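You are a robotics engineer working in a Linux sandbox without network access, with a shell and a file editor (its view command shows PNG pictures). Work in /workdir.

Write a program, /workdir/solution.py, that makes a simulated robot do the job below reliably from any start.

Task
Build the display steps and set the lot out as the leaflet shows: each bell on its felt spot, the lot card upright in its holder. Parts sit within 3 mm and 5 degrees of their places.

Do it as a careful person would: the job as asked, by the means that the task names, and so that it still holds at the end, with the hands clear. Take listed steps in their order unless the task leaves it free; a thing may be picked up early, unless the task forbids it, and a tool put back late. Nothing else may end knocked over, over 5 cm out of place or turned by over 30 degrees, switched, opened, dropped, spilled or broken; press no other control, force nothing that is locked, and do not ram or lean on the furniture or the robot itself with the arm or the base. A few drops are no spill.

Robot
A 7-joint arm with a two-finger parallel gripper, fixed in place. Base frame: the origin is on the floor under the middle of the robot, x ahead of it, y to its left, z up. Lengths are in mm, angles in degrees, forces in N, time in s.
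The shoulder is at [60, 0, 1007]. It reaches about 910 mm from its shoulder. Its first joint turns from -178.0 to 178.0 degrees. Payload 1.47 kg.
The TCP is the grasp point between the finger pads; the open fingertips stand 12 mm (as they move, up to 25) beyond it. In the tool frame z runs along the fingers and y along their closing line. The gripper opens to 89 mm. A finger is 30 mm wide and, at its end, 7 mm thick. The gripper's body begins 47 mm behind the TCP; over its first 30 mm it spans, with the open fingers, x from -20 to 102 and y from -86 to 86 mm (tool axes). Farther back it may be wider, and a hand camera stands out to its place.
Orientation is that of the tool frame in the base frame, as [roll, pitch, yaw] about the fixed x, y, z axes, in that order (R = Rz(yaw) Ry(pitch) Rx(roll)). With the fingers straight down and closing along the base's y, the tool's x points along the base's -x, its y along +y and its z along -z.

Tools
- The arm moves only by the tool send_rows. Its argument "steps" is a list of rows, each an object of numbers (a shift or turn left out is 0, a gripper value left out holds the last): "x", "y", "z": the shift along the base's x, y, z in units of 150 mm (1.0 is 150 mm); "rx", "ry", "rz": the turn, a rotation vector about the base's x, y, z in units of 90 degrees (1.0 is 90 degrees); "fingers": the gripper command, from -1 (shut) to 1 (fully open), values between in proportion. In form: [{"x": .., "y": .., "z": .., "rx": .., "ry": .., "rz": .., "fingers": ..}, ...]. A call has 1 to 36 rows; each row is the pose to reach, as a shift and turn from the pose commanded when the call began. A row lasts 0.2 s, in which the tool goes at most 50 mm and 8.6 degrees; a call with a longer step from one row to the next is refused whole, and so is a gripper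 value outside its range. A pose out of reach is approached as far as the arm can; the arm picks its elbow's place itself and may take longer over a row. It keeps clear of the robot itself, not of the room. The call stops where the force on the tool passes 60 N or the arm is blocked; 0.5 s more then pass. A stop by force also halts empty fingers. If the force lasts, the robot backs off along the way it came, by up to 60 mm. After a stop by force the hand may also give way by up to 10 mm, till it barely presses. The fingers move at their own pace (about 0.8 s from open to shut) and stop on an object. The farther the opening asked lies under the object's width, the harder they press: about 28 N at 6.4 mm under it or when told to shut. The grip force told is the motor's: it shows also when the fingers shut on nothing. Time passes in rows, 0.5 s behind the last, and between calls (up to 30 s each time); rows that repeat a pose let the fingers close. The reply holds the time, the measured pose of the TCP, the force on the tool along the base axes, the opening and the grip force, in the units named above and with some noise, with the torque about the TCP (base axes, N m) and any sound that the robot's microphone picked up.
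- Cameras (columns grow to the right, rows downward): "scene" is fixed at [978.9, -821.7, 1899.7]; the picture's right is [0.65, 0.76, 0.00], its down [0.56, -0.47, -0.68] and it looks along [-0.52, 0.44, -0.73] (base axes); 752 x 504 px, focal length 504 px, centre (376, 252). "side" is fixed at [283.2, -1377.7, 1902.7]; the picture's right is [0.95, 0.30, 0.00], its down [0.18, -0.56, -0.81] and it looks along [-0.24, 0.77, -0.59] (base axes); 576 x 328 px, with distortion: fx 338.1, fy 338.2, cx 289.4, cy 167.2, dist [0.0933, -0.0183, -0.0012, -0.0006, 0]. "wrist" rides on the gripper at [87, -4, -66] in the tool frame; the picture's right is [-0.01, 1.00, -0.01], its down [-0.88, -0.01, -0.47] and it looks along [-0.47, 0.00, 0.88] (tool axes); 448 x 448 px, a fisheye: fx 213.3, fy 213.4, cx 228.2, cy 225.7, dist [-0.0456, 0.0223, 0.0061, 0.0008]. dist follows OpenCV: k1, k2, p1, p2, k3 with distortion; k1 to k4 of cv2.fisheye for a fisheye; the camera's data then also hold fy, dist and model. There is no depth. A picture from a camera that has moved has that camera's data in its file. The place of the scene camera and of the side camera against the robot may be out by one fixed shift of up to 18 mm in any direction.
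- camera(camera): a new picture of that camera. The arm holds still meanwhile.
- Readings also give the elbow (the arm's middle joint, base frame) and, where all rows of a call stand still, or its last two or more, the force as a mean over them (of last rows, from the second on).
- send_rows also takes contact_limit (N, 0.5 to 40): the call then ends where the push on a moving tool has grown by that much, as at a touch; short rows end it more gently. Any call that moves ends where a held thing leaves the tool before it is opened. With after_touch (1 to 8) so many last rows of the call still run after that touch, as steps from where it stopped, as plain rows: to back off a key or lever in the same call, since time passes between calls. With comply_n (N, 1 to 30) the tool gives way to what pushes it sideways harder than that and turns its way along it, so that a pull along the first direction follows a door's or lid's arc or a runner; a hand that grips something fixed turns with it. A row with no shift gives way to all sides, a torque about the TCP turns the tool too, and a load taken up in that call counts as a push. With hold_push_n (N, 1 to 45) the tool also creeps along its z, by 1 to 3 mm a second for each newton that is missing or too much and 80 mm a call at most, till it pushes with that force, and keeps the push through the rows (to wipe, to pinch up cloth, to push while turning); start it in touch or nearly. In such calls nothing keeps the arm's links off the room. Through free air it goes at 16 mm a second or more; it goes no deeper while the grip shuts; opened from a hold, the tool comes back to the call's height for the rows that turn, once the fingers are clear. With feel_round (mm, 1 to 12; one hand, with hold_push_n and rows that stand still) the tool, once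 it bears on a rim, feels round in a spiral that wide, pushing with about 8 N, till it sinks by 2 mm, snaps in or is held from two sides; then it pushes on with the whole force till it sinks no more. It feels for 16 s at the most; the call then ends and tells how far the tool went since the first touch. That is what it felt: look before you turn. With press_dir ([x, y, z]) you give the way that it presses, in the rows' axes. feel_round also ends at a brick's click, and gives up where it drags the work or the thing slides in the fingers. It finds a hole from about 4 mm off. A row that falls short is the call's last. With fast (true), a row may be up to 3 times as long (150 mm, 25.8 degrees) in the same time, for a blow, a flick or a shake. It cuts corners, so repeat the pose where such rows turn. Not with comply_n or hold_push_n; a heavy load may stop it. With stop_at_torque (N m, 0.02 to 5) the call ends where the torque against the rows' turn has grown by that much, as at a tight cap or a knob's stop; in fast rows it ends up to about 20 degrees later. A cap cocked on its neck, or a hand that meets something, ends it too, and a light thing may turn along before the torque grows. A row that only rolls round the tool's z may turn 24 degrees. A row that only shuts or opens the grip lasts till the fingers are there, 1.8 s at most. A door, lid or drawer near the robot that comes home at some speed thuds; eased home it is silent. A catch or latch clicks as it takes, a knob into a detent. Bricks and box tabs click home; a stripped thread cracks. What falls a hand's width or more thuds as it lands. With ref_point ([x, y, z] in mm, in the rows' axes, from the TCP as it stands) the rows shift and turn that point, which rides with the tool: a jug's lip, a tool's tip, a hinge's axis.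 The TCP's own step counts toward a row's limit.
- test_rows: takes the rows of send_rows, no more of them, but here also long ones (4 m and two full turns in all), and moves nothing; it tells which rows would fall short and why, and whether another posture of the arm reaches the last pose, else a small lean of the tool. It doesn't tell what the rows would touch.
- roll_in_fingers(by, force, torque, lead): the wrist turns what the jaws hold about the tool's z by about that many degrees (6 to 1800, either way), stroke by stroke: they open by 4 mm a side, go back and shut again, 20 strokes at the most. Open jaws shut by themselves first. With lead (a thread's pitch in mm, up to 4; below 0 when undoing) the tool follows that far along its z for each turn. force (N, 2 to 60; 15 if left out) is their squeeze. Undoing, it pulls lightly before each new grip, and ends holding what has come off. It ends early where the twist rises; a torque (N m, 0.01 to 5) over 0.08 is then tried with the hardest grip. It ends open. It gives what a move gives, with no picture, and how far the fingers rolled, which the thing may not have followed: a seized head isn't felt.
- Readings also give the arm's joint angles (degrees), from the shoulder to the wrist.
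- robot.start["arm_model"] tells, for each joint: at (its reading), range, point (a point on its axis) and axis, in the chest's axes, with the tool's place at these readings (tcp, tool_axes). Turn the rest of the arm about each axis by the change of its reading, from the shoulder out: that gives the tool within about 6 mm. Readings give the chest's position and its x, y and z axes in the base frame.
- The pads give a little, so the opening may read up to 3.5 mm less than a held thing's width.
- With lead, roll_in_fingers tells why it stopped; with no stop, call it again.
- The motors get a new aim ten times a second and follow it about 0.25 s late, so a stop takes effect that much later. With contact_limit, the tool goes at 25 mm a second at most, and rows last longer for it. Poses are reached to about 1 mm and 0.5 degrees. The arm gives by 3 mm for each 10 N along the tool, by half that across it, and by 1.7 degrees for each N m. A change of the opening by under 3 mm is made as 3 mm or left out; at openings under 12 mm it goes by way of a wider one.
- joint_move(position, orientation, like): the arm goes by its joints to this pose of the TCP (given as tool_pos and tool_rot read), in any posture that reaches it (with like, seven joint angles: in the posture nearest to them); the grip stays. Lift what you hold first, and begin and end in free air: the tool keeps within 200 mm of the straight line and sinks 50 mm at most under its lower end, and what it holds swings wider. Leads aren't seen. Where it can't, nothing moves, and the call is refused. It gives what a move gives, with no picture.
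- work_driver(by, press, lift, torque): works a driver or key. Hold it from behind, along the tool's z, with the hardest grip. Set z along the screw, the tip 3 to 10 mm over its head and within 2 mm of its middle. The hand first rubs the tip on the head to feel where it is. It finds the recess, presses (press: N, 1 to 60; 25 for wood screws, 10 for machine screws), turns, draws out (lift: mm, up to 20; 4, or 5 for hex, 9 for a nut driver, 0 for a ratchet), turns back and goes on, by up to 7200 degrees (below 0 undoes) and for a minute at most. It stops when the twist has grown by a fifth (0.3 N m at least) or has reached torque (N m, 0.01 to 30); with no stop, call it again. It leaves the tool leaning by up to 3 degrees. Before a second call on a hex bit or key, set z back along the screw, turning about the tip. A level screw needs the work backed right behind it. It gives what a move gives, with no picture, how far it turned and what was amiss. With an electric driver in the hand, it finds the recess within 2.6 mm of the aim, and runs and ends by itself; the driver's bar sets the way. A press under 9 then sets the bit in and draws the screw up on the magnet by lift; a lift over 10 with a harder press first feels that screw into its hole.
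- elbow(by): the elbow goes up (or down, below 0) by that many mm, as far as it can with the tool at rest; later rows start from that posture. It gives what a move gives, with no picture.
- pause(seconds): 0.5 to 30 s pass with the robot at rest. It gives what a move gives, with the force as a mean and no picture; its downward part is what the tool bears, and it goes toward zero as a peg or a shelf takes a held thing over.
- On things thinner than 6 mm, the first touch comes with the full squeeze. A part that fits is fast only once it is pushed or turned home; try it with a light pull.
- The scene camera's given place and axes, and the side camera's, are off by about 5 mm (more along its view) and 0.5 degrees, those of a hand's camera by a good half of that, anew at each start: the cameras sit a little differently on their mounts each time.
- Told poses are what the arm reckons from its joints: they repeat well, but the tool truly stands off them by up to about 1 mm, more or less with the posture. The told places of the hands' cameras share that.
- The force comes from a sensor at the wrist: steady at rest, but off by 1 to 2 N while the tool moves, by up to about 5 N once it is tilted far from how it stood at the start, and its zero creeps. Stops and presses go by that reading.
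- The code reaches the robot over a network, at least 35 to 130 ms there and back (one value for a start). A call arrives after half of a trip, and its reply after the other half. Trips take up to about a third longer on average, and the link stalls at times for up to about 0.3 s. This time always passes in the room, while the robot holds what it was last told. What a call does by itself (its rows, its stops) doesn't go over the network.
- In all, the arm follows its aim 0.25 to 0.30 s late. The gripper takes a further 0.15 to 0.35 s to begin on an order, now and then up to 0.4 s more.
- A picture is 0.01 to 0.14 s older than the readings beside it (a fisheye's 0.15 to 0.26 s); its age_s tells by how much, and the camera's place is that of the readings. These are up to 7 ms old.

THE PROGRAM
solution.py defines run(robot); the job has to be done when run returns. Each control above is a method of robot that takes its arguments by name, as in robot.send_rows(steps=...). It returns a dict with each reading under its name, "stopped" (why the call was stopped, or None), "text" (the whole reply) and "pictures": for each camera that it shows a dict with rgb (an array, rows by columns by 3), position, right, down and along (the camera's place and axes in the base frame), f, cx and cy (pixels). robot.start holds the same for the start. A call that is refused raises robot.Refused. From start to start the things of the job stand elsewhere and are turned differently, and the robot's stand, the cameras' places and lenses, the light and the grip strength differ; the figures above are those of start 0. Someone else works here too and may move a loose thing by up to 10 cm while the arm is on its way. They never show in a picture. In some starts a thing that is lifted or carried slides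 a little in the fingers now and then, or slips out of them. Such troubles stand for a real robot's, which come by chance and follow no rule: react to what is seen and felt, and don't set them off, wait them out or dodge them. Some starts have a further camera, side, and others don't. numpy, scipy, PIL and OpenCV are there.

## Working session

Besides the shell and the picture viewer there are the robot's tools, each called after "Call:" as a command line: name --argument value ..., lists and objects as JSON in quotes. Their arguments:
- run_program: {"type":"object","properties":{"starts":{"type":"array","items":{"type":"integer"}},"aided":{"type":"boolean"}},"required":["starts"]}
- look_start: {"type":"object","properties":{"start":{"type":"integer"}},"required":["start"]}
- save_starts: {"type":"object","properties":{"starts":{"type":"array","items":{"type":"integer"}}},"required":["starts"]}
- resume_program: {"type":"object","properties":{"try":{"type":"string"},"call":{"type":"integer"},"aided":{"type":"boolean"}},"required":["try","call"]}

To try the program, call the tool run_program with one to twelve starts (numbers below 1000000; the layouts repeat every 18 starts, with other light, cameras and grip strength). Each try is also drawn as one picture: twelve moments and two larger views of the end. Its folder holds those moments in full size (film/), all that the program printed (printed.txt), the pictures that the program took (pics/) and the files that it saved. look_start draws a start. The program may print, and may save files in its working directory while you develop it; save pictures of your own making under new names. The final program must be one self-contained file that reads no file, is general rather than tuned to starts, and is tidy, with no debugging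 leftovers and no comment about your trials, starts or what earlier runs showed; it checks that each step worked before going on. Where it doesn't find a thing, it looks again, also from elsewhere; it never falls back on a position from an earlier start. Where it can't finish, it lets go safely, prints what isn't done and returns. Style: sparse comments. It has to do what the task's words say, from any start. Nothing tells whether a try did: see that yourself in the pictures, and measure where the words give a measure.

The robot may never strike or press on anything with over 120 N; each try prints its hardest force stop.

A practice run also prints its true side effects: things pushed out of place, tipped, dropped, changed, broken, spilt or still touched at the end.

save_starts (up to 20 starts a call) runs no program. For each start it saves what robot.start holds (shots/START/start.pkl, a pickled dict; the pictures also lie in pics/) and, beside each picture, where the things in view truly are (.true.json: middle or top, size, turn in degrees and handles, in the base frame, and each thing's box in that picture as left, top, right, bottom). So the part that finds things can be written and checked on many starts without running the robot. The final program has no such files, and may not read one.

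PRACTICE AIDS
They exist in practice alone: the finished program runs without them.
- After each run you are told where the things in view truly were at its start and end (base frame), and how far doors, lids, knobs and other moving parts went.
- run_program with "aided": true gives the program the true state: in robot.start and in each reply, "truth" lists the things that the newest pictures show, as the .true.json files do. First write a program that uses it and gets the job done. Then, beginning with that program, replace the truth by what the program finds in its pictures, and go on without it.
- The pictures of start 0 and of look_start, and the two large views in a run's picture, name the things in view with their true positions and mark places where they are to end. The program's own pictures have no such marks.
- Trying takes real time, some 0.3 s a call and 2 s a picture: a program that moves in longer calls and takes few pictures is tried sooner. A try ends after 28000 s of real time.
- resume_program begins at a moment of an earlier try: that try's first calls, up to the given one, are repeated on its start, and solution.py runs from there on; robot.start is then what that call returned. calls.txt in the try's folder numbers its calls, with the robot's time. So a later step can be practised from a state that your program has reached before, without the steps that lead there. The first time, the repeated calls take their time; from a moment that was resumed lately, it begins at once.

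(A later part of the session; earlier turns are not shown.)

```bash
cd /workdir && cat src/70_eyes.py src/90_run.py dev/debug.py build.sh
```

```text
# ---------------------------------------------------------------- the table

class Scene:
    """What the hand camera has found out about the table."""

    def __init__(self, robot, arm):
        self.robot, self.arm, self.kin = robot, arm, arm.kin
        self.mount = Pose()
        self.camera = arm.pose.inv(robot.start["pictures"]["wrist"]["position"])
        self.board = self.scale = self.plan = self.white = None
        self.things, self.last_seen, self.trays = [], {}, {}

    def loose(self, name=None):
        return [t for t in self.things if t.kind in HOLDS and t not in self.board.riders and name in (None, t.name)]

    def forget(self, thing):
        self.things.remove(thing)
        self.last_seen[thing.name] = thing.pose.p

    def over_board(self, thing):
        return np.abs(self.board.pose.inv(thing.pose.p)[:2]).max() < BOARD["half_y"] * self.scale

    def levels(self, kind):
        """The heights that a part may stand on, the usual one first and the board's last."""
        usual = (-1.8, -9.6) if kind == "tread" else (-9.6,)
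        return self.board.pose.p[2] + np.array([*usual, -BOARD["thick"], 0]) * self.scale

    # -------- moving and looking

    def travel(self, goal, *then, load=None):
        """Goes to a pose, or to a place above it, over the top of all that is near the way."""
        arm, kin = self.arm, self.kin
        ends = [(kin.bearing(p), np.linalg.norm((p - kin.shoulder)[:2])) for p in (arm.aim.p, goal.p)]
        way = np.array([kin.shoulder + heading(bearing) * radius for bearing, radius in np.linspace(*ends, 12)])
        hang = arm.pose.p[2] - load.foot if load else 0
        margin, width = (90, 330) if min(arm.aim.tilt, goal.tilt) < 120 else (35, 150)
        height = -np.inf
        for points in (t.points for t in self.things if t is not load and t.kind != "leaflet"):
            if np.linalg.norm((points[:, None] - way)[..., :2], axis=2).min() < width:
                height = max(height, points[:, 2].max() + margin + max(hang, 30))
        if arm.aim.p[2] < height - 5:
            arm.move(kin.within_reach(arm.aim + Z * (height - arm.aim.p[2])))
        arm.swing(kin.within_reach(goal + Z * max(0, height - goal.p[2])), goal, *then)

    def look(self):
        self.arm.rest()
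        picture = self.robot.camera(camera="wrist")["pictures"]["wrist"]
        return View(picture, self.arm.pose, self.arm.width, self.mount)

    def look_from(self, eye, side, lean):
        R = downward(side, lean)
        goal = self.kin.within_reach(Pose(eye - R @ self.camera, R))
        while self.things and clearance(goal, OPEN, self.things) < 30:
            goal = self.kin.within_reach(goal + Z * 15)
        self.travel(goal)
        self.arm.move(goal)
        return self.look()

    def overview(self, bearings=(0, 30, 60)):
        return [self.look_from(self.kin.shoulder + heading(b) * 500 + Z * 190, b, 25) for b in bearings]

    def look_around(self, centre, height, radius=70, phase=0):
        bearing = self.kin.bearing(centre)
        middle = np.r_[centre[:2], self.board.pose.p[2] + height] - heading(bearing) * 25
        return [self.look_from(middle + heading(bearing + phase + a) * radius, bearing, 22) for a in (-110, 0, 110)]

    # -------- the first look

    def survey(self):
        self.arm.grip(OPEN)
        for bearings in ((0, 30, 60), (50, 25, -10), (0, -30, -60), (60, 90, 120)):
            views = self.overview(bearings)
            if self.measure_board(views):
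                break
        else:
            raise Trouble("the board was not found")
        self.things = [self.board]
        self.read_leaflet(views)
        area = Map(views, self.board.pose.p, 600, 2.5)
        for kind in ("cheek", "tread", "tall"):
            self.spot(kind, area)
        for tray, kinds in (("bells", BELLS), ("treads", ["tread"])):
            places = [t.pose.p for t in self.things if t.kind in kinds]
            if places:
                self.trays[tray] = np.median(places, 0)
        if "bells" in self.trays:
            views = self.look_around(self.trays["bells"], 260)
            self.things = [t for t in self.things if t.kind not in BELLS]
            self.spot("tall", Map(views, self.trays["bells"], 240, 1.5))

    def measure_board(self, views):
        """Finds the board, and calibrates the camera and the kit's scale on it."""
        self.mount.p, self.mount.R = np.zeros(3), np.eye(3)
        self.board, self.scale = find_board(views)
        if self.board.support < 0.5:
            return False
        centre = self.board.pose.p
        bearing = self.kin.bearing(centre)
        close = [self.look_from(centre + heading(bearing + side) * out + Z * height, bearing + side, lean)
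                 for side, lean, out, height in ((-120, 0, 80, 200), (-80, 35, -30, 200), (0, -15, 110, 170),
                                                 (0, 20, 0, 200), (80, 35, -30, 200), (120, 0, 80, 200))]
        self.scale = calibrate(self.board, self.scale, views + close, (8, 6, 4, 3, 2, 2, 2))
        return min(support(self.board, [view]) for view in close) > 0.55

    def read_leaflet(self, views):
        centre = self.board.pose.p
        for back, height in ((170, 230), (140, 200), (200, 260)):
            leaflet = find_leaflet(views, centre, centre[2] - BOARD["thick"] * self.scale)
            front = azimuth(leaflet.pose.R[:, 2])
            self.things = [self.board, leaflet]
            views = views + [self.look_from(leaflet.pose.p + heading(front) * back + Z * height, front + 180, 35)]
            fit(leaflet, views, LEVEL, (), (4, 3, 2))
            plan = Thing("plan", leaflet_shape(plan_only=True), leaflet.pose)
            if fit(plan, views[-1:], (2, 2, 2, 0, 0, 0), (), (3, 2, 2)) > 0.7:
                self.plan, self.white, misfit = read_plan(views[-1], plan)
                if misfit < 0.35:
                    return
        raise Trouble("the leaflet could not be read")

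    # -------- keeping track

    def in_sight(self, thing, views):
        """Whether at least two of the views show most of a thing's upper part."""
        points, others = thing.points, [t for t in self.things if t is not thing]
        points = points[points[:, 2] >= points[:, 2].mean()]
        return sum((v.shows(points) & ~covered(v.pose.p, points, others)).mean() > 0.55 for v in views) >= 2

    def has_room(self, thing):
        middle = thing.points.mean(0)
        return np.linalg.norm((middle - self.kin.shoulder)[:2]) < 880 and all(
            np.linalg.norm(t.points.mean(0) - middle) > 20 and np.linalg.norm(t.points - middle, axis=1).min() > 10
            for t in self.things)

    def spot(self, kind, area):
        """Adds the parts of a kind (for a bell, all bells) that are missing and show in an area."""
        levels = self.levels(kind)
        if kind in BELLS:
            names = [name for row in self.plan for name in row if all(t.name != name for t in self.things)]
            floors = [(area, levels[0])] + [(Map(area.views, t.pose.p, 130, 1.5), t.points[:, 2].max())
                                            for t in self.board.riders if t.kind == "tread"]
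            found = [bell for kind, floor in itertools.product(sorted({name.split()[1] for name in names}), floors)
                     for bell in bell_candidates(Bell(kind, self.scale), *floor, self.things, bool(self.last_seen))]
            found = name_bells(names, filter(self.has_room, found), area.views, self.things, self.white)
        else:
            yaws = np.arange(0, 360 / len(turns_of(kind)), dict(brace=1.5, tread=2).get(kind, 3))
            found = find(kind, shape_of(kind, self.scale), area, levels[0], yaws, 25 if kind == "card" else 8, self.things)
        for thing in found:
            missing = sum(t.name == thing.name for t in self.things) < dict(cheek=2, tread=3).get(kind, 1)
            if missing and self.has_room(thing) and self.in_sight(thing, area.views):
                if not thing.fallen and thing.foot < levels.max():
                    settle(thing, levels[-1:] if self.over_board(thing) else levels[:-1], area.views, self.things)
                if thing.support > (0.4 if kind in BELLS else 0.56):
                    self.things.append(thing)

    def search(self, name):
        """Looks for a part where it or its tray was last seen, then all over the table."""
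        kind = name.split()[-1]
        tray = self.trays.get("bells" if kind in (*BELLS, "cheek") else "treads", self.board.pose.p)
        centre = self.last_seen.get(name, tray)
        self.arm.grip(OPEN)
        for centre, height, phase in ((centre, 260, 0), (None, 0, 0), (tray, 290, 60), (centre, 220, 180)):
            if centre is None:
                area = Map(self.overview(), self.board.pose.p, 600, 2.5)
            else:
                area = Map(self.look_around(centre, height, phase=phase), centre, 260, 1.5)
                for thing in self.loose():
                    if self.in_sight(thing, area.views) and support(thing, area.views, self.things) < 0.2:
                        self.forget(thing)
            self.spot(kind, area)
            if self.loose(name):
                return
        raise Missing(f"the {name} was not found")

    def confirm(self, thing, views):
        """Refits a thing near its known place. False if the newest view does not show it there."""
        before, tried = thing.pose, []
        for reaches in ((3, 2, 2), (8, 6, 4, 3, 2, 2)):
            thing.move_to(before)
            tried.append((fit(thing, views, (30, 30, 0.1, 0, 0, 20), self.things, reaches), thing.pose))
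        thing.move_to(best(tried)[1])
        thing.support = support(thing, views[-1:], self.things)
        if not thing.seen:
            thing.move_to(before)
        return thing.seen

    def lean_of(self, card, seat, views):
        """Fits the card as it may lean in its slot."""
        pivot, tried = seat + Z * 5, []
        for lean in (-6, -3, 0, 3, 6):
            card.pose = pivot @ Pose(R=turn(X * lean)) @ pivot.inv @ seat
            tried.append((fit(card, views, (1, 0.2, 0, 5, 0, 0.2), self.things, (3, 2, 2), pivot), card.pose))
        card.support, card.pose = best(tried)
        return card.pose.tilt

    def follow_board(self, view):
        """Refits the board with all that is on it; finds it anew if it has been moved."""
        if self.confirm(self.board, [view]):
            return
        before, tried = self.board.pose, []
        area = Map([view], before.p, 280, 2)
        for pose in area.candidates(self.board.shape, before.p[2], before.yaw + np.arange(-60, 61, 2), 8):
            self.board.move_to(pose)
            if self.confirm(self.board, [view]):
                tried.append((self.board.support, self.board.pose))
        self.board.move_to(best(tried)[1] if tried else before)
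        if not tried:
            raise Trouble("the board is not where it was")


def run(robot):
    job = Job(robot)
    try:
        job.run()
        print("The steps are built and the lot is set out.")
    except Trouble as trouble:
        left = [step.name for step in job.steps if step.part is None]
        print(f"Stopped because {trouble}. Not done: {', '.join(left) or 'all of it'}.")
    try:
        job.withdraw()
    except Trouble as trouble:
        print(f"The hand could not be taken clear: {trouble}.")


# ---- dev only
import pickle, sys, time, traceback
np.set_printoptions(precision=2, suppress=True, linewidth=200)
_LOG = []; _STATE = {}
def log(*a):
    t = _STATE['arm'].reply.get('time_s', 0) if 'arm' in _STATE else 0
    with open('log.txt', 'a') as f:
        print('%6.1f c%d' % (t, _STATE.get('calls', 0)), *[('%.2f' % x if isinstance(x, float) else x) for x in a], file=f)
_look = Scene.look
def look(self):
    v = _look(self); n = _STATE['n'] = _STATE.get('n', -1) + 1; v.n = n; job = _STATE.get('job')
    pickle.dump(dict(pic=_STATE['pic'], tool=(v.tool.p, v.tool.R), width=v.width, mount=(self.mount.p, self.mount.R), scale=getattr(self, 'scale', 1),
        things=[(t.name, t.pose.p, t.pose.R, t in self.board.riders) for t in self.things], truth=_STATE.get('truth'), white=getattr(self, 'white', None), plan=self.plan, trays=self.trays,
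        held=job and job.part and (self.things.index(job.part), job.held.p, job.held.R), call=_STATE.get('calls')), open('v%03d.pkl' % n, 'wb'))
    return v
Scene.look = look
_confirm = Scene.confirm
def confirm(self, thing, views, *a, **k):
    b = thing.pose; r = _confirm(self, thing, views, *a, **k)
    log('  confirm v%d' % views[-1].n, thing.name, r, thing.support, thing.pose.p - b.p, wrap(thing.pose.yaw - b.yaw)); return r
Scene.confirm = confirm
_spot = Scene.spot
def spot(self, kind, area, *a, **k):
    n = len(self.things); r = _spot(self, kind, area, *a, **k)
    log('spot v%d' % area.views[-1].n, kind, *['%s %.2f %s %d' % (t.name, t.support, t.pose.p.round(), t.pose.tilt) for t in self.things[n:]]); return r
Scene.spot = spot
_sight = Job.sight
def sight(self, *a, **k):
    p = self.part
    try: return _sight(self, *a, **k)
    finally:
        f = self.grasp.frame(self.arm.pose); c = f.inv @ self.arm.pose @ self.held @ self.taken.inv @ self.arm.pose.inv @ f
        log('  held v%d' % _STATE['n'], p.name, p.support, c.p.round(1), turn_of(c.R).round(1), 'w', self.arm.width, 'lag', self.arm.lag[:2], 'SLID' * bool(c.p[2] < -2.2 or abs(turn_of(c.R)[1]) > 1.8))
Job.sight = sight
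_take = Job.take
def take(self, part, grasp):
    _take(self, part, grasp)
    log('pick', part.name, 'w', self.arm.width - grasp.width, 'lean %.0f side %.0f' % (180 - grasp.pose.tilt, azimuth(grasp.pose.R[:, 0])), (self.arm.pose.inv @ part.pose @ grasp.pose).p.round(1))
Job.take = take
_move = Arm.move
def move(self, *goals, **k):
    r = _move(self, *goals, **k); job = _STATE['job']
    if 'contact_limit' in k and (job.part or not r): log('touch', job.part and job.part.name, (self.pose.p - goals[-1].p).round(1), 'free' * r)
    return r
Arm.move = move
_sits = Job.sits_well
def sits(self, step, views, close):
    r = _sits(self, step, views, close); e = (self.scene.board.pose @ step.seat).inv @ step.part.pose
    log('sits%d' % len(views), step.name, r, step.part.support, e.p.round(1), e.tilt); return r
Job.sits_well = sits
_print = print
def print(*a, **k):
    _print(*a, **k)
    if not k: log('PRINT', *a)
_init = Job.__init__
def init(self, robot):
    _init(self, robot); _STATE['job'] = self; _STATE['arm'] = self.arm
Job.__init__ = init
class _Spy:
    def __init__(self, robot): self._r = robot
    def __getattr__(self, n):
        f = getattr(self._r, n)
        if n in ('start', 'Refused'): return f
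        def g(**k):
            _STATE['calls'] = _STATE.get('calls', 0) + 1
            r = f(**k)
            if n == 'camera': _STATE['pic'] = r['pictures'].get('wrist'); _STATE['truth'] = r.get('truth')
            with open('replies.txt', 'a') as o: print(_STATE['calls'], n, {a: b for a, b in k.items() if a not in ('steps', 'like', 'position', 'orientation')}, ' | '.join(l for l in r['text'].splitlines() if not l.startswith(('chest', 'elbow'))), file=o)
            if r['stopped'] and 'contact_limit' not in k: log('STOPPED', r['stopped'])
            for l in r['text'].splitlines():
                if 'sound' in l or 'heard' in l or 'out of reach' in l: log('TEXT', l[:150])
            return r
        return g
_run = run
def run(robot):
    t0 = time.process_time(); _STATE.clear()
    try: _run(_Spy(robot))
    except Exception: log(traceback.format_exc()); print(traceback.format_exc()[-400:])
    log('cpu', time.process_time() - t0)
#!/bin/sh
cd /workdir
cat src/[1-9]*.py > solution.py
[ "$1" = final ] || cat dev/debug.py $1 >> solution.py
python3 -m py_compile solution.py
```

```bash
cd /workdir && cat src/80_job.py
```

```text
# ---------------------------------------------------------------- the job

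class Step:
    def __init__(self, name, seat):
        self.name, self.seat = name, seat
        self.part = None  # set once it is done


class Job:
    def __init__(self, robot):
        self.arm = Arm(robot)
        self.kin = self.arm.kin
        self.scene = Scene(robot, self.arm)
        self.steps = []
        self.part = self.grasp = self.origin = None  # what the hand holds, how, and where it came from
        self.taken = self.held = None  # its pose in the tool frame, at first and now

    def list_steps(self):
        """Each part with its pose on the board, in the leaflet's order."""
        rows = [(y + CHEEK_Y, z - TENON) for y, z in zip(DOWELS, STEPS)]
        steps = [("cheek", (x, CHEEK_Y, -TENON)) for x in (-SPAN, SPAN)]
        steps += [("brace", (0, CHEEK_Y + np.mean(NOTCH[:2]), rows[2][1] - BRACE[2]))]
        steps += [("tread", (0, y, z)) for y, z in rows]
        for (y, z), names in list(zip(rows, self.scene.plan))[::-1]:
            steps += [(name, (k * FELT[0], y, z + TREAD[2] + FELT[2])) for k, name in zip((-1, 0, 1), names)]
        steps += [("card", (0, BOARD["holder_y"], 0))]
        return [Step(name, Pose(np.array(place) * self.scene.scale)) for name, place in steps]

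    # -------- choosing a grasp

    def above(self, tool, rise):
        return self.kin.within_reach(tool + Z * rise)

    def best_turn(self, part, pose, grasp):
        """A pose of the part, turned to where the hand has room and reach, or None."""
        others = [t for t in self.scene.things if t is not part]
        options = []
        for angle in (0,) if pose.tilt > 45 else turns_of(part.kind):
            turned = pose @ Pose(R=turn(Z * angle))
            tool = turned @ grasp.pose
            room = clearance(tool, grasp.opening, others)
            twist = abs(wrap(azimuth(tool.R[:, 0]) - self.kin.bearing(tool.p)))
            if room > 2 or part.kind == "tread":
                options.append((min(room, 20) - twist / 40, turned, tool))
        for _, turned, tool in sorted(options, key=lambda option: -option[0]):
            raised = tool + (Z * 100 - heading(self.kin.bearing(tool.p)) * 24)
            if self.kin.posture(raised, tool + Z * 40, tool) is not None:
                return turned
        return None

    def choose_grasps(self, part, seat):
        """How to take a part and how to set it down; the two differ only for a fallen bell."""
        pairs = np.add(STAND_UP, (part.pose.tilt, 0)) if part.fallen else zip(LEANS, LEANS)
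        for leans, hold in itertools.product(pairs, HOLDS[part.kind]):
            first, last = (Grasp(part.kind, hold, lean, self.scene.scale) for lean in leans)
            turned = self.best_turn(part, part.pose, first)
            if turned and self.best_turn(part, self.scene.board.pose @ seat, last):
                part.pose = turned
                return first, last
        raise Trouble(f"there is no way to grip the {part.name}")

    # -------- picking up

    def pick(self, step):
        scene = self.scene
        if not scene.loose(step.name):
            scene.search(step.name)
        part = min(scene.loose(step.name), key=lambda t: (not scene.over_board(t), np.linalg.norm(t.pose.p - self.kin.shoulder)))
        try:
            grasp, self.grasp = self.choose_grasps(part, step.seat)
            self.take(part, grasp)
        except Trouble:
            scene.forget(part)
            raise
        self.part, self.origin = part, part.pose
        self.taken = self.held = self.arm.pose.inv @ part.pose @ Pose(R=turn(Y * (self.grasp.lean - grasp.lean)))
        tool = self.arm.aim
        self.arm.move(tool + Z * 40, step=10)
        self.arm.move(self.above(tool, 100), step=20)

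    def take(self, part, grasp):
        scene, arm = self.scene, self.arm
        scene.travel(self.above(part.pose @ grasp.pose, 110), part.pose @ grasp.pose)
        arm.grip(grasp.opening)
        views = []
        for rise in (110, 45):
            arm.move(self.above(part.pose @ grasp.pose, rise), step=20)
            views.append(scene.look())
            if not scene.confirm(part, views):
                raise Trouble(f"the {part.name} is not where it was")
        tool = part.pose @ grasp.pose + -arm.lag
        arm.move(tool + Z * 40)
        if not arm.move(tool + Z * (14 if part.fallen else 8), step=5, contact_limit=6):
            raise Trouble(f"the fingers met something above the {part.name}")
        if part.kind == "tread":  # the gaps beside a tread only take fingers that are nearly shut
            arm.grip(grasp.width + 1)
        if not arm.move(tool, step=2, contact_limit=6):
            arm.move(Pose(arm.pose.p + Z, tool.R))
        arm.grip(0)
        arm.rest()
        if abs(arm.width - grasp.width) > min(3, 0.6 * grasp.width):
            arm.grip(grasp.opening)
            raise Trouble(f"the fingers missed the {part.name}")
        frame = grasp.frame(arm.pose)
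        if part.kind in BELLS:
            part.pose = part.pose + frame.R @ Y * -frame.inv(part.pose.p)[1]
        else:
            fit(part, [scene.look()], (0.5, 1, 0, 0, 0, 0.5), scene.things, frame=frame)

    # -------- setting down

    def holding(self):
        return self.part is not None and self.arm.width > 0.5 * self.grasp.width

    def sight(self):
        """Measures the held part, which may have slid, and the board in one picture."""
        part, view = self.part, self.scene.look()
        if not self.holding():
            raise Trouble("the part slipped out of the fingers")
        part.pose = view.tool @ self.held
        if part.kind in SLIDE:
            frame, tried = self.grasp.frame(view.tool), []
            along, down, about = SLIDE[part.kind]
            sag = 2 if part.kind == "cheek" and self.grasp.width > 20 else 0
            tilts = [0 * Y, 3 * Y, -3 * Y] + [3 * X, -3 * X] * bool(sag)
            starts = [frame @ Pose(-Z * drop, turn(tilt)) @ frame.inv @ view.tool @ self.taken
                      for drop, tilt in itertools.product((0, 3.5, 7), tilts)]
            for k, part.pose in enumerate(starts[:None if down else 1] + [part.pose]):
                score = fit(part, [view], (along, 0.5, down, sag, about, 0.3), self.scene.things, frame=frame)
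                tried.append((score + 0.04 * (k == 0), part.pose))
            part.support, part.pose = best(tried)
            self.held = view.tool.inv @ part.pose
        self.scene.follow_board(view)

    def goal(self, seat):
        return self.scene.board.pose @ seat @ self.held.inv

    def place(self, step):
        scene, arm, part = self.scene, self.arm, self.part
        turned = self.best_turn(part, scene.board.pose @ step.seat, self.grasp)
        if turned is None:
            raise Trouble(f"the place of the {part.name} is out of reach")
        seat = scene.board.pose.inv @ turned
        depth = DEPTHS.get(part.kind, 0) * scene.scale
        part.pose = arm.pose @ self.held
        scene.travel(self.above(self.goal(seat), depth + 60), self.goal(seat), load=part)
        self.sight()
        arm.move(self.above(self.goal(seat), arm.aim.p[2] - self.goal(seat).p[2]))
        arm.move(self.goal(seat) + Z * (depth + 20), step=15)
        before = scene.board.pose
        self.sight()
        if np.linalg.norm(scene.board.pose.p - before.p) > 8:
            raise Trouble("the board has been moved")
        if part.kind in JOINTS:
            self.insert(seat, depth)
        elif part.kind == "card":
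            self.slot_in(seat, depth)
        elif not -6 < self.lower(self.goal(seat) + -arm.lag) < 15:
            raise Trouble(f"the {part.name} did not come to stand on its felt")
        tool, step.part, self.part = arm.aim, part, None
        part.pose = scene.board.pose @ step.seat
        scene.board.riders.append(part)
        for attempt in range(6):
            if attempt:
                self.set_right(part, seat, tool)
            self.let_go()
            views = [scene.look()]
            scene.confirm(scene.board, views)
            if self.sits_well(step, views, close=True):
                return
            if part.kind in JOINTS or not part.seen:
                break
        self.inspect([step])

    def let_go(self):
        arm = self.arm
        for gap in (5.5, 6.3):  # a card is first given just the room to settle on its edge
            if arm.width < 3.5:
                arm.grip(gap)
                arm.rest()
        arm.grip(self.grasp.opening)
        arm.move(self.above(arm.aim, 25), self.above(arm.aim, 60), step=12)

    def set_right(self, part, seat, tool):
        """Grips a part again: the pads set a leaning card upright, and a bell is shifted onto its felt."""
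        arm, error = self.arm, np.zeros(3)
        if part.kind in BELLS:
            tool = self.scene.board.pose @ seat @ self.grasp.pose
            error = (part.pose.p - self.scene.board.pose(seat.p)) * [1, 1, 0]
        arm.move(tool + (error + Z * 50), tool + (error + Z * 40), step=10)
        tool = tool + -arm.lag
        if not arm.move(tool + error, step=5, contact_limit=6):
            return
        arm.grip(0)
        if part.kind in BELLS:
            arm.move(tool + (error + Z * 4), tool + Z * 6, step=3)
            self.lower(tool)

    def lower(self, aim, step=2.0):
        """Slides over to above an aim and goes down till it touches. Tells how far above the aim that is."""
        arm = self.arm
        arm.move(aim + Z * (arm.pose.p[2] - aim.p[2] - 0.5), step=1)
        arm.move(aim + Z * -8, step=step, contact_limit=4)
        return arm.pose.p[2] - aim.p[2]

    def insert(self, seat, depth):
        """Lowers a part into its joints; where it lands on their rim, slides it about till it sinks."""
        arm, part = self.arm, self.part
        allowance, play = JOINTS[part.kind]
        for i in (0, 0, 1, -1, 2, -2, 3, -3):
            along, across, _ = self.grasp.frame(self.goal(seat)).R.T
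            aim = self.goal(seat) + along * i * play
            arm.move(aim + Z * (depth + 18), aim + Z * (depth + 6), step=5, contact_limit=4)
            aim = aim + -arm.lag
            if any(self.lower(aim + across * j * 0.6) < allowance for j in (0, 1, -1, 2, -2, 3, -3)):
                arm.move(arm.aim + Z * -10, step=2, contact_limit=6)
                self.sight()
                if part.pose.p[2] - self.scene.board.pose(seat.p)[2] < allowance + 2.5:
                    return
            arm.move(arm.aim + Z * (aim.p[2] + depth + 20 - arm.aim.p[2]), step=8)
            self.sight()
        raise Trouble(f"the {part.name} did not go in")

    def slot_in(self, seat, depth):
        """Feels the card into its slot by one corner, draws that to the slot's end and turns the card level."""
        arm, goal = self.arm, self.goal(seat)
        for side in (1, -1):
            along, across, _ = self.grasp.frame(goal).R.T * side
            corner = goal.inv(self.scene.board.pose(seat.p) + along * CARD[0] * self.scene.scale)
            aim = goal.turned(across * 14, corner) + along * -8
            if self.kin.posture(aim + Z * (depth + 18), aim) is not None:
                break
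        arm.move(aim + (Z * (depth + 18) - across * 3), step=8)
        rim = self.lower(aim + across * -3, step=1.2)
        if not any(self.lower(aim + across * j, step=1.2) < rim - 3.5 for j in np.arange(-1.5, 3.1, 0.5)):
            raise Trouble("the card did not find its slot")
        aim = Pose(arm.pose.p + Z * 1.5, aim.R)
        arm.move(aim)
        arm.move(aim + along * 15, step=0.7, contact_limit=2.5)
        aim = Pose(arm.pose.p - along * 0.7, aim.R)
        arm.move(aim)
        end = aim.inv(aim(corner) + turn(across * 14) @ Z * (depth - 1.5))
        arm.send([aim.turned(across * -angle, end) for angle in range(1, 15)], contact_limit=4)
        arm.move(arm.aim + Z * -depth, step=1.2, contact_limit=4)

    # -------- checking

    def sits_well(self, step, views, close):
        """Whether a part is in its place; a close look from just above it allows a stricter test."""
        part, target = step.part, self.scene.board.pose @ step.seat
        if part.kind == "card":
            lean = self.scene.lean_of(part, target, views)
            return part.seen and (lean < 3.5 or not close)
        seen = self.scene.confirm(part, views)
        error = target.inv @ part.pose
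        return seen and np.linalg.norm(error.p[:2]) < (1.5 if close else 2.4) and (part.kind in BELLS or abs(error.yaw) < 3)

    def inspect(self, steps):
        """Looks at the stand from three sides and reopens the steps whose part is not in its place."""
        scene = self.scene
        self.arm.grip(OPEN)
        views = scene.look_around(scene.board.pose(np.mean([step.seat.p for step in steps], 0)), 300, radius=100)
        scene.confirm(scene.board, views)
        for step in steps:
            part = step.part
            part.pose = scene.board.pose @ step.seat
            views.sort(key=lambda view: len(visible_edges(view, part, scene.things)[0]))
            if not self.sits_well(step, views, close=False):
                step.part = None
                scene.board.riders.remove(part)

    def recover(self):
        """Gets the hand clear after a mishap, and notes a part that has slipped out."""
        self.arm.rest()
        if self.part and not self.holding():
            self.part.pose = self.arm.pose @ self.held
            self.scene.forget(self.part)
            self.arm.grip(self.grasp.opening)
            self.part = None
        if self.scene.things and clearance(self.arm.aim, OPEN, [t for t in self.scene.things if t is not self.part]) < 120:
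            self.arm.move(self.above(self.arm.aim, 35), self.above(self.arm.aim, 70), step=12)

    def put_back(self):
        arm, tool = self.arm, self.origin @ self.held.inv
        self.part.pose = arm.pose @ self.held
        self.scene.travel(self.above(tool, 100), tool, load=self.part)
        arm.move(self.above(tool, 100))
        arm.move(tool + Z * 40, tool + Z * -5, step=4, contact_limit=6)
        self.part.pose, self.part = self.origin, None
        self.let_go()

    def carry_out(self, step):
        for _ in range(6):
            try:
                if self.part is None:
                    self.pick(step)
                self.place(step)
            except Trouble as trouble:
                print(f"Setting the {step.name}: {trouble}.")
                self.recover()
                if isinstance(trouble, Missing):
                    break
            if step.part:
                return
        if self.part:
            self.put_back()

    def run(self):
        self.scene.survey()
        self.steps = self.list_steps()
        for _ in range(3):
            for step in self.steps:
                if step.part is None:
                    self.carry_out(step)
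                if step.part is None and step.name in JOINTS:
                    raise Trouble(f"the {step.name} could not be set in its place")
            self.inspect([step for step in self.steps if step.part and step.name not in ("cheek", "brace")])
            if all(step.part for step in self.steps):
                return
        raise Trouble("not all of the lot could be set out")

    def withdraw(self):
        self.recover()
        if self.part:
            self.put_back()
```

```bash
cd /workdir && ls; ls dev | head -80; cat dev/d.py dev/sub.py dev/rep.py dev/forces.py dev/slips.py; ls -d */018_* | head -3
```

```text
__pycache__
build.sh
dev
out
pics
runs
shots
solution.py
src
start0
base0.py
common.py
d.py
debug.py
exp1.py
exp2.py
exp3.py
exp4.py
forces.py
hops.py
refb.py
refine.py
rep.py
restore.py
slips.py
sub.py
t1.py
t10.py
t11.py
t12.py
t13.py
t14.py
t15.py
t16.py
t17.py
t18.py
t19.py
t2.py
t20.py
t21.py
t22.py
t23.py
t24.py
t25.py
t26.py
t27.py
t28.py
t29.py
t3.py
t30.py
t31.py
t32.py
t33.py
t34.py
t4.py
t5.py
t6.py
t7.py
t8.py
t9.py
import glob as _g, time
from common import *
_src=''.join(open(f).read() for f in sorted(_g.glob('/workdir/src/[1-8]*.py')))
open('/tmp/core.py','w').write(_src)
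exec(compile(_src,'/tmp/core.py','exec'))
IDS=[0,1,2,3,4,5,6,7,8,10,11,13]
def toolpose(r): return Pose(r['tool_pos'],Rotation.from_euler('xyz',r['tool_rot'],degrees=True).as_matrix())
def data(i,run=7):
    d=pickle.load(open(f'/workdir/runs/{run:03d}_start{i}/data.pkl','rb')); m=Pose(); V={}
    for v in d['views']: V.setdefault(v['tag'],[]).append(View(v['pic'],toolpose(v['reply']),v['reply']['grip_width'],m))
    return d['truth'],V,m
def tpose(t,dz=0): return Pose([*t['centre'][:2],(t['foot_top_z'][0]+t['centre'][2]-t['size'][2]/2)/2+dz],turn(Z*t['yaw']))
def tscale(T): return sum(max(t['size'][:2]) for t in T if t['name'] in('display board','slotted brace'))/424
def overlay(view,things,k=2,others=None,crop=None):
    im=cv2.resize((255*(view.rgb/255)**.75).astype(np.uint8),None,fx=k,fy=k,interpolation=cv2.INTER_CUBIC)
    for t in things:
        p,tg=visible_edges(view,t,things if others is None else others)
        o,s,_=measure_edges(view,p,tg,3)
        for q,g in zip(view.project(p),s*np.exp(-(o/1.2)**2)):
            cv2.circle(im,tuple(np.round(((q+.5)*k-.5)*8).astype(int)),6,(0,255,255) if g>.4 else (255,0,255),-1,cv2.LINE_AA,3)
    if crop:
        c=view.project(things[0].pose(things[0].shape.boxes.reshape(-1,3).mean(0)))*k; w,h=crop
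        x=int(np.clip(c[0]-w/2,0,im.shape[1]-w));y=int(np.clip(c[1]-h/2,0,im.shape[0]-h)); im=im[y:y+h,x:x+w]
    return im
def calib(i):
    T,V,m=data(i); f=f'/workdir/out/cal{i}.pkl'
    b,s,mp,mR=pickle.load(open(f,'rb')); m.p,m.R=mp,mR
    return T,V,Thing('board',board_shape(s),Pose(*b)),s
def rdir(run,start): return f'/workdir/runs/{run:03d}_start{start}'
def rv(run,start,n):
    d=pickle.load(open(rdir(run,start)+f'/v{n:03d}.pkl','rb')); s=d['scale']
    v=View(d['pic'],Pose(*d['tool']),d['width'],Pose(*d['mount'])); v.s=s; v.truth=d['truth']; v.white=d['white']; v.call=d['call']; v.n=n
    v.things=[Thing(nm,leaflet_shape() if nm=='leaflet' else shape_of(nm.split()[-1],s),Pose(p,R)) for nm,p,R,_ in d['things']]
    if v.things: v.board=v.things[0]; v.board.riders=[t for t,x in zip(v.things,d['things']) if x[3]]
    v.part=None
    if d['held']: v.part=v.things[d['held'][0]]; v.held=Pose(*d['held'][1:]); v.part.pose=v.tool@v.held
    return v
def show(v,things=None,k=2,box=None):
    im=overlay(v,[t for t in v.things if t not in v.board.riders] if things is None else things,k,v.things)
    if box: im=im[int(box[1]*k):int(box[3]*k),int(box[0]*k):int(box[2]*k)].copy()
    cv2.putText(im,'v%d'%v.n,(4,16),0,.6,(255,255,0),2); return im
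HALF=dict(cheek=59.5,brace=24.6,tread=4.3,knob=22,enamel=31.5,tall=42,board=-3,card=26)
def nviews(run,start): return len(_g.glob(rdir(run,start)+'/v*.pkl'))
def true_of(v,t):
    c=t.pose(Z*HALF[t.kind]*v.s)
    m=[x for x in v.truth or [] if all(w in x['name'] for w in t.name.split())]
    return (min(m,key=lambda x:np.linalg.norm(x['centre']-c)),c) if m else (None,c)
def scene_of(v,run,st):
    d=pickle.load(open(rdir(run,st)+f'/v{v.n:03d}.pkl','rb')); sc=Scene.__new__(Scene); sc.kin=Kinematics(load_start(0))
    sc.board,sc.things,sc.scale,sc.white,sc.plan,sc.trays,sc.last_seen=v.board,list(v.things),v.s,v.white,d['plan'],d['trays'],{'x':0}
    return sc
def sub(p,*pairs):
    p='/workdir/'+p; s=open(p).read()
    for a,b in pairs:
        assert a in s,(p,a)
        s=s.replace(a,b)
    open(p,'w').write(s)
def between(p,a,b,new):
    p='/workdir/'+p; s=open(p).read(); i=s.index(a); j=s.index(b,i) if b else len(s)
    open(p,'w').write(s[:i]+new+s[j:])
import sys,glob,re,collections,numpy as np
run=int(sys.argv[1])
for d in sorted(glob.glob(f'/workdir/runs/{run:03d}_start*'),key=lambda d:int(d.split('start')[1])):
    L=open(d+'/log.txt').read().splitlines(); hops=[]; notes=[]; worst=(0,''); low=(9,''); slid=[]
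    for l in L:
        w=l.split()
        if len(w)<3: continue
        vec=[np.array(x.split(),float) for x in re.findall(r'\[([-\d. e]+)\]',l)]
        if w[2]=='pick': hops.append([l.split('pick ')[1].split(' w ')[0].split()[-1][:2],0])
        if w[2]=='touch' and w[3]!='None' and hops: hops[-1][1]+=1
        if w[2]=='touch' and w[3]=='None' and vec[0][2]>9.5: notes.append(f'{w[1]} bump{vec[0][2]}')
        if 'SLID' in l and hops and len(hops[-1])==2: hops[-1].append('s')
        if w[2]=='sits3': worst=max(worst,(round(float(np.hypot(*vec[0][:2])),1),' '.join(w[3:5])))
        if w[2]=='confirm' and 'True' in w and 'nickel' not in l: low=min(low,(float(w[w.index('True')+1]),' '.join(w[3:w.index('True')])))
        if w[2] in('PRINT','TEXT','STOPPED','Traceback') and 'are built' not in l and 'left the tool' not in l: notes.append(' '.join(w[1:2]+w[3:])[:110].replace('Trying again: ',''))
        if w[2]=='sits1' and 'False' in w and hops: hops[-1].append('n')
        if w[2].startswith('sits') and 'False' in w and (w[2]=='sits3' or float(w[w.index('False')+1])<.5): notes.append(' '.join(w[1:]))
    print(d.split('start')[1],'OK' if any('are built' in l for l in L) else 'FAIL',' '.join(''.join(map(str,h)) for h in hops if h[1:]!=[1+(h[0] in('ch','br','tr'))]),'| worst',*worst,'| low',*low,*['\n     '+n for n in notes[:int(sys.argv[2]) if len(sys.argv)>2 else 8]])
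import re,glob,sys,numpy as np
np.set_printoptions(precision=2,suppress=True)
kind=sys.argv[2]
for d in sorted(glob.glob('/workdir/runs/'+sys.argv[1])):
    R={int(l.split()[0]):l for l in open(d+'/replies.txt')}
    g=lambda c,k:np.array(eval(re.search(k+r': (\[.*?\])',R[c])[1]))
    for l in open(d+'/log.txt'):
        w=l.split()
        if w[2:3]==['pick'] and kind in w:
            c=int(w[1][1:]); out=[]
            for k in range(c-2,c+6):
                if k in R and 'camera' not in R[k][:14]:
                    f=g(k,'mean force' if 'mean force' in R[k] else 'contact_force'); out.append('%.1f,%.1f,%.2f'%(np.hypot(*f[:2]),f[2],np.linalg.norm(g(k,'wrist_torque'))))
            print(d[-11:],c,' '.join(w[w.index('lean'):]),*out)
from d import *
import re,sys
ims=[]
for run in eval(sys.argv[1]):
  for dd in sorted(glob.glob(f'/workdir/runs/{run:03d}_start*')):
    st=int(dd.split('start')[1]); L=open(dd+'/log.txt').read().splitlines(); R={int(l.split()[0]):l for l in open(dd+'/replies.txt')}
    pos=lambda c:np.array(eval(re.search(r'tool_pos: (\[.*?\])',R[c])[1])); tm=lambda c:float(re.search(r'time_s: (\S+)',R[c])[1])
    for l in L:
        w=l.split()
        if w[2:3]==['pick']: name=l.split('pick ')[1].split(' w ')[0]; c0=int(w[1][1:])
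        if w[2:3]==['confirm']: n=int(w[3][1:]); m=n if w[4]!='board' else 0 or m
        if 'left the tool' in l:
            c=int(w[1][1:]); v0=rv(run,st,m+1); v=rv(run,st,n+2+(n==m)); p=min([t for t in v0.things if t.name==name],key=lambda t:np.linalg.norm(t.pose.p-v0.tool.p)); t,cc=true_of(v,p)
            print(st,name,'c',c,c-c0,(pos(c)-pos(c0-1)).round(),'%.1fs'%(tm(c)-tm(c0-1)),re.search(r'grip_width: \S+',R[c+1])[0],t and ((t['centre']-cc).round(),t['tilt']),'v',n+3)
            q=v.project(np.array(t['centre'] if t else cc,float)).clip(65,383); ims.append(show(v,[],3,(q[0]//1-65,q[1]//1-65,q[0]//1+65,q[1]//1+65)))
save('a.png',grid(ims,4))
runs/018_start18
runs/018_start19
runs/018_start20
```

```bash
cd /workdir && cat dev/restore.py dev/exp4.py
```

```text
def restore(robot, path):
    d = pickle.load(open(path, 'rb')); robot = _Spy(robot)
    if 'wrist' not in robot.start.get('pictures', {}): robot.start['pictures'] = robot.camera(camera='wrist')['pictures']
    st = pickle.load(open('/workdir/shots/0/start.pkl', 'rb'))
    r = robot.pause(seconds=0.5)
    for k, x in r.items():
        if k != 'pictures': robot.start[k] = x
    robot.start.setdefault('arm_model', st['arm_model'])
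    job = Job(robot); sc = job.scene; s = sc.scale = d['scale']; sc.white = d['white']
    sc.mount.p, sc.mount.R = d['mount']
    sc.things = [Thing(n, leaflet_shape() if n == 'leaflet' else shape_of(n.split()[-1], s), Pose(p, R)) for n, p, R, _ in d['things']]
    sc.board = sc.things[0]; sc.board.riders = [t for t, x in zip(sc.things, d['things']) if x[3]]
    sc.plan = d.get('plan') or [[f'{f} {k}' for f in fs] for k, fs in ROWS]; sc.trays = d.get('trays', {})
    job.steps = job.list_steps()
    for st in job.steps:
        for t in sc.board.riders:
            if t.name.split()[-1] == st.name.split()[-1] and np.linalg.norm(t.pose.p - sc.board.pose(st.seat.p)) < 9: st.part = t
    if d['held']: job.part = sc.things[d['held'][0]]; job.taken = job.held = Pose(*d['held'][1:])
    return job

def run(robot):
    job = restore(robot, '/workdir/runs/013_start14/v122.pkl'); sc, arm = job.scene, job.arm
    sc.last_seen['copper knob'] = arm.pose.p
    for step in job.steps:
        if step.part is None: job.carry_out(step)
    job.inspect([s for s in job.steps[3:] if s.part]); print([s.name for s in job.steps if not s.part])
```

```bash
cd /workdir/dev && cat t33.py; python3 t33.py 2>&1 | tail -50
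```

```text
from d import *
import re
for dd in sorted(glob.glob('/workdir/runs/018_*')):
    R={int(l.split()[0]):l for l in open(dd+'/replies.txt')}
    g=lambda c,k:np.array(eval(re.search(k+r': (\[.*?\])',R[c])[1]))
    for l in open(dd+'/log.txt'):
        w=l.split()
        if w[2:4]==['pick','card']:
            c=int(w[1][1:]); P=[toolpose(dict(tool_pos=g(k,'tool_pos'),tool_rot=g(k,'tool_rot'))) for k in (c-4,c-1,c+1)]
            F=turn(Z*(azimuth(P[1].R[:,1])-90))
            print(dd[-2:],c,'torque',(g(c-1,'wrist_torque')-g(c-4,'wrist_torque'))@F,'force',(g(c-1,'mean force')-g(c-4,'contact_force'))@F,'roll',*['%.2f'%np.degrees(p.R[2,1]) for p in P],'moved',((P[1].p-P[0].p)@F)[:2],((P[2].p-P[1].p)@F)[:2],'Fz %.1f'%(g(c+1,'contact_force')-g(c-1,'mean force'))[2])
ims=[]
for run,st,n in ((18,18,112),(18,18,113),(18,18,114),(18,18,116),(18,18,117)):
    v=rv(run,st,n); c=[t for t in rv(18,18,116).things if t.kind=='card'][0]
    q=v.project(c.pose(Z*15)).clip(55,390); ims.append(show(v,[],3,(q[0]//1-40,q[1]//1-55,q[0]//1+40,q[1]//1+55)))
save('a.png',grid(ims,5))
18 589 torque [0.09 0.05 0.21] force [ 0.19 -0.01  0.15] roll -0.20 -0.20 0.00 moved [ 0.25 -0.33] [0.41 0.69] Fz -3.8
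18 654 torque [ 0.01 -0.02  0.1 ] force [ 0.67 -0.44  0.09] roll -0.10 -0.10 0.10 moved [ 0.22 -0.04] [0. 0.] Fz -4.6
18 719 torque [-0.02 -0.02 -0.02] force [-0.05 -0.09 -0.11] roll 0.00 0.00 0.00 moved [0. 0.] [0.2 0.1] Fz -0.3
19 618 torque [ 0.01 -0.01  0.23] force [ 0.63 -0.66  0.01] roll -0.10 -0.10 0.10 moved [ 0.14 -0.14] [-0.15  0.42] Fz -3.5
19 684 torque [-0.01  0.01  0.16] force [ 0.49 -0.6  -0.03] roll -0.10 -0.20 -0.10 moved [ 0.08 -0.21] [-0.02  0.42] Fz -0.1
19 726 torque [ 0.02 -0.03  0.01] force [-0.13  0.46 -0.13] roll 0.20 0.20 0.20 moved [0.07 0.07] [ 0.   -0.14] Fz -0.1
20 582 torque [0.03 0.01 0.02] force [0.01 0.7  0.14] roll 0.20 0.30 0.20 moved [-0.07  0.07] [-0.24  0.86] Fz -0.3
21 560 torque [ 0.03 -0.05  0.  ] force [-0.34  0.45  0.06] roll -0.00 -0.00 -0.10 moved [0.01 0.14] [0.44 0.27] Fz -0.2
22 570 torque [0.02 0.03 0.01] force [ 0.08  0.78 -0.02] roll -0.00 0.09 -0.00 moved [-0.03  0.14] [ 0.46 -0.77] Fz -0.3
23 566 torque [ 0.03 -0.    0.01] force [-0.05  0.57 -0.03] roll 0.00 0.00 0.00 moved [0.   0.14] [ 0.69 -0.59] Fz -0.2
25 595 torque [-0.03  0.04  0.02] force [ 0.07 -0.95  0.01] roll -0.00 -0.10 -0.00 moved [ 0.06 -0.22] [-0.01 -0.14] Fz 0.1
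26 567 torque [ 0.06  0.   -0.01] force [-0.05  0.39  0.03] roll 0.10 0.10 0.10 moved [-0.    0.14] [-0.14 -0.  ] Fz -0.0
28 580 torque [-0.06  0.03  0.01] force [ 0.18 -1.04  0.09] roll -0.20 -0.30 -0.20 moved [ 0.03 -0.22] [ 0.37 -0.45] Fz -0.2
29 591 torque [-0.02  0.01  0.01] force [0.17 0.15 0.21] roll -0.10 -0.10 -0.10 moved [0. 0.] [ 0.22 -0.45] Fz -0.1
```

```bash
cd /workdir/runs/018_start18 && grep -n "card" log.txt | head -20; c=$(grep "pick card" log.txt | head -1 | awk '{print substr($2,2)}'); awk -v c=$c '$1>=c-6 && $1<=c+5' replies.txt | cut -c1-420
```

```text
199: 762.5 c575 spot v114 card card 0.71 [318. 392. 745.] 0
200: 769.8 c579   confirm v115 card True 0.66 [-0.15 -1.08  0.  ] -1.93
201: 772.3 c582   confirm v116 card True 0.60 [-0.84  0.23  0.01] -0.86
202: 780.1 c589 pick card w -0.04 lean 0 side 0 [-0.2 -0.4  0.3]
212: 787.9 c595   held v118 card 0.40 [-0.   0.1  0. ] [ 0.  0. -0.] w 2.80 lag [-0.03 -0.02] 
213: 787.9 c595 PRINT Setting the card: the board is not where it was.
223: 799.7 c599   held v119 card 0.38 [-0.  0. -0.] [ 0. -0. -0.] w 2.80 lag [ 0.31 -0.28] 
224: 799.7 c599 PRINT Setting the card: the board is not where it was.
234: 810.0 c603   held v120 card 0.40 [-0. -0. -0.] [ 0. -0. -0.] w 2.80 lag [ 0.29 -0.24] 
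235: 810.0 c603 PRINT Setting the card: the board is not where it was.
245: 820.4 c607   held v121 card 0.35 [-0. -0. -0.] [ 0. -0. -0.] w 2.80 lag [ 0.26 -0.2 ] 
246: 820.4 c607 PRINT Setting the card: the board is not where it was.
256: 830.5 c611   held v122 card 0.40 [-0.  0. -0.] [ 0. -0. -0.] w 2.80 lag [ 0.25 -0.19] 
257: 830.5 c611 PRINT Setting the card: the board is not where it was.
267: 840.6 c615   held v123 card 0.33 [-0.  0. -0.] [ 0. -0. -0.] w 2.80 lag [ 0.28 -0.24] 
268: 840.6 c615 PRINT Setting the card: the board is not where it was.
269: 857.6 c619 touch card [0.1 0.3 5.7] 
295: 890.1 c644   confirm v127 card True 0.69 [1.84 0.39 0.  ] -1.48
296: 892.7 c647   confirm v128 card True 0.52 [-0.15 -0.    0.01] -0.45
297: 900.6 c654 pick card w -0.04 lean 0 side 0 [ 0.  -0.3  0. ]
583 send_rows {} time_s: 773.3 | tool_pos: [317.0, 391.2, 841.3] | tool_rot: [-179.8, 0.2, 37.7] | contact_force: [-0.2, 0.0, 0.6] | wrist_torque: [0.0, -0.05, 0.0] | grip_width: 16.1 | finger_force: 0.0 | joint angles: [65.5, 10.1, -9.0, 127.1, 2.7, 43.0, 17.0] | joints allow a turn about the tool's z of: [160.0, -200.0]
584 send_rows {'contact_limit': 6} time_s: 775.3 | tool_pos: [316.7, 390.7, 809.0] | tool_rot: [-179.8, 0.2, 37.7] | contact_force: [0.0, 0.2, 0.7] | wrist_torque: [-0.04, -0.02, 0.0] | grip_width: 16.1 | finger_force: 0.0 | joint angles: [64.9, 14.0, -8.3, 128.3, 3.6, 38.0, 16.2] | joints allow a turn about the tool's z of: [180.0, -200.0]
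585 send_rows {'contact_limit': 6} time_s: 776.7 | tool_pos: [316.9, 391.3, 801.7] | tool_rot: [-179.8, 0.2, 37.7] | contact_force: [0.1, 0.2, 0.3] | wrist_torque: [-0.03, 0.01, 0.0] | grip_width: 16.1 | finger_force: 0.2 | joint angles: [64.7, 15.0, -8.1, 128.4, 3.9, 36.9, 16.0] | joints allow a turn about the tool's z of: [180.0, -200.0]
586 send_rows {} time_s: 777.9 | tool_pos: [316.6, 391.4, 801.7] | tool_rot: [-179.8, 0.2, 38.1] | contact_force: [0.1, 0.1, 0.2] | mean force: [-0.17, 0.19, 0.45] | wrist_torque: [-0.03, -0.03, 0.2] | grip_width: 1.9 | finger_force: 23.5 | joint angles: [64.7, 15.0, -8.1, 128.4, 3.8, 36.9, 15.8] | joints allow a turn about the tool's z of: [180.0, -200.0]
587 pause {'seconds': 0.5} time_s: 779.0 | tool_pos: [316.6, 391.4, 801.7] | tool_rot: [-179.8, 0.2, 38.1] | contact_force: [-0.2, 0.1, 0.6] | mean force: [-0.04, 0.13, 0.45] | wrist_torque: [-0.05, -0.06, 0.2] | grip_width: 1.9 | finger_force: 23.3 | joint angles: [64.7, 15.0, -8.1, 128.5, 3.8, 36.9, 15.8]
588 pause {'seconds': 0.5} time_s: 780.1 | tool_pos: [316.5, 391.4, 801.7] | tool_rot: [-179.8, 0.2, 38.1] | contact_force: [-0.3, 0.2, 0.5] | mean force: [-0.05, 0.09, 0.45] | wrist_torque: [-0.07, -0.08, 0.21] | grip_width: 1.9 | finger_force: 23.1 | joint angles: [64.7, 15.0, -8.1, 128.5, 3.8, 36.9, 15.8]
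589 camera {'camera': 'wrist'} taken
590 send_rows {} time_s: 781.8 | tool_pos: [316.6, 390.6, 841.0] | tool_rot: [180.0, -0.1, 37.7] | contact_force: [0.3, -0.4, -3.3] | wrist_torque: [-0.26, -0.2, -0.01] | grip_width: 1.9 | finger_force: 24.2 | joint angles: [64.8, 9.9, -8.2, 127.5, 2.0, 42.7, 17.5] | joints allow a turn about the tool's z of: [160.0, -200.0]
591 send_rows {} time_s: 783.0 | tool_pos: [316.4, 391.2, 900.9] | tool_rot: [180.0, -0.1, 37.7] | contact_force: [-0.1, 0.6, -3.4] | wrist_torque: [-0.39, -0.26, -0.02] | grip_width: 2.5 | finger_force: 23.7 | joint angles: [64.3, 4.0, -7.7, 123.7, 0.7, 52.3, 18.6] | joints allow a turn about the tool's z of: [150.0, -190.0]
592 send_rows {} time_s: 784.6 | tool_pos: [316.0, 390.7, 1029.1] | tool_rot: [180.0, 0.0, 37.7] | contact_force: [0.0, 0.2, -3.7] | wrist_torque: [-0.35, -0.25, -0.01] | grip_width: 2.5 | finger_force: 24.2 | joint angles: [63.0, -2.3, -6.1, 109.3, -0.3, 73.0, 19.3] | joints allow a turn about the tool's z of: [150.0, -190.0]
593 joint_move {} time_s: 786.9 | tool_pos: [457.9, 285.5, 1029.8] | tool_rot: [-179.8, 0.3, 32.1] | contact_force: [-0.2, 0.4, -3.3] | wrist_torque: [-0.37, -0.24, -0.01] | grip_width: 2.5 | finger_force: 24.2 | joint angles: [50.9, 2.4, -15.6, 103.8, 0.9, 74.2, 2.9]
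594 pause {'seconds': 0.5} time_s: 787.9 | tool_pos: [457.8, 285.5, 1029.8] | tool_rot: [-179.8, 0.3, 32.1] | contact_force: [-0.3, 0.4, -3.1] | mean force: [-0.16, 0.35, -3.35] | wrist_torque: [-0.38, -0.25, -0.01] | grip_width: 2.8 | finger_force: 24.1 | joint angles: [50.9, 2.4, -15.6, 103.8, 0.9, 74.2, 2.9]
```

```bash
cd /workdir && ls runs | cut -c1-3 | uniq -c | tr '\n' ' '; for f in runs/*/log.txt; do awk -v f=$f '/ pick /{p=$0} /left the tool/{print f, "|", p, "|", $1, $2}' $f; done | cut -c1-170
```

```text
      1 002       1 003       1 004       1 005       1 006      12 007       1 008       8 009       1 010       1 011       1 012      12 013       1 014       1 015       1 016       1 017      12 018 runs/013_start11/log.txt |  747.2 c568 pick card w -0.09 lean 0 side 0 [-0.   0.3 -0. ] | 747.2 c569
runs/013_start14/log.txt |  661.4 c541 pick copper knob w 0.34 lean 0 side 0 [ 0.1  0.1 -0.5] | 664.1 c544
runs/013_start17/log.txt |  186.5 c124 pick brace w 0.13 lean 0 side 0 [-0.6 -0.3 -0.4] | 188.1 c126
runs/013_start6/log.txt |  496.6 c390 pick red enamel w 0.43 lean 0 side 0 [-0.7 -0.4 -0. ] | 499.3 c393
runs/013_start9/log.txt |  240.5 c163 pick tread w -0.18 lean 0 side 0 [0.6 0.  8. ] | 240.5 c164
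runs/013_start9/log.txt |  464.8 c353 pick brass tall w 0.02 lean 0 side 0 [0.1 0.1 0.3] | 466.4 c355
runs/013_start9/log.txt |  790.8 c615 pick card w 0.05 lean 30 side 0 [-0.2  0.1  0.5] | 801.1 c623
runs/017_start14/log.txt |  795.5 c88 pick card w -0.05 lean 0 side 0 [ 0.1  0.3 -0.2] | 795.5 c89
runs/018_start19/log.txt |  603.5 c442 pick green enamel w 0.18 lean 0 side 0 [-0.4  0.  -0.5] | 606.2 c445
runs/018_start19/log.txt |  984.5 c684 pick card w 0.00 lean 0 side 0 [-0.6 -0.6 -0.1] | 984.5 c685
runs/018_start24/log.txt |  252.7 c173 pick tread w -0.31 lean 0 side 0 [-0.3 -0.   0.5] | 254.4 c175
runs/018_start24/log.txt |  278.4 c194 pick tread w -0.01 lean 0 side 0 [0.1 0.2 6.7] | 282.2 c198
runs/018_start27/log.txt |   93.0 c54 pick cheek w 0.12 lean 15 side 90 [0.7 0.2 0.2] | 97.0 c58
```

```bash
cd /workdir/dev && python3 slips.py "[11,12,13,18]" 2>&1 | tail -30
```

```text
Traceback (most recent call last):
  File "/workdir/dev/slips.py", line 11, in <module>
    if w[2:3]==['confirm']: n=int(w[3][1:]); m=n if w[4]!='board' else 0 or m
                                                                            ^
NameError: name 'm' is not defined. Did you mean: 'tm'?
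```

```bash
cd /workdir/dev && python3 slips.py "[13,18]" 2>&1 | tail -30
```

```text
11 card c 569 1 [ 0. -0. 40.] 1.6s grip_width: 0.0 None v 130
14 copper knob c 544 3 [ -1.  -0. 199.] 4.1s grip_width: 0.0 (array([ 50.,   1., -11.]), 104) v 123
17 brace c 126 2 [ -0.  -0. 101.] 3.1s grip_width: 0.0 (array([ 1., -1., -0.]), 0) v 34
6 red enamel c 393 3 [ -1.   0. 222.] 4.4s grip_width: 0.0 (array([1., 1., 1.]), 0) v 91
9 tread c 164 1 [-1. -0. 39.] 1.5s grip_width: 0.0 (array([3., 3., 1.]), 0) v 42
9 brass tall c 355 2 [ 0.  0. 46.] 2.3s grip_width: 0.0 (array([-1., -2.,  1.]), 0) v 83
9 card c 623 8 [ 165. -297.   84.] 12.8s grip_width: 0.0 None v 143
Traceback (most recent call last):
  File "/workdir/dev/slips.py", line 13, in <module>
    c=int(w[1][1:]); v0=rv(run,st,m+1); v=rv(run,st,n+2+(n==m)); p=min([t for t in v0.things if t.name==name],key=lambda t:np.linalg.norm(t.pose.p-v0.tool.p)); t,cc=true_of(v,p)
                                                                   ~~~^^^^^^^^^^^^^^^^^^^^^^^^^^^^^^^^^^^^^^^^^^^^^^^^^^^^^^^^^^^^^^^^^^^^^^^^^^^^^^^^^^^^^^^^
ValueError: min() iterable argument is empty
```

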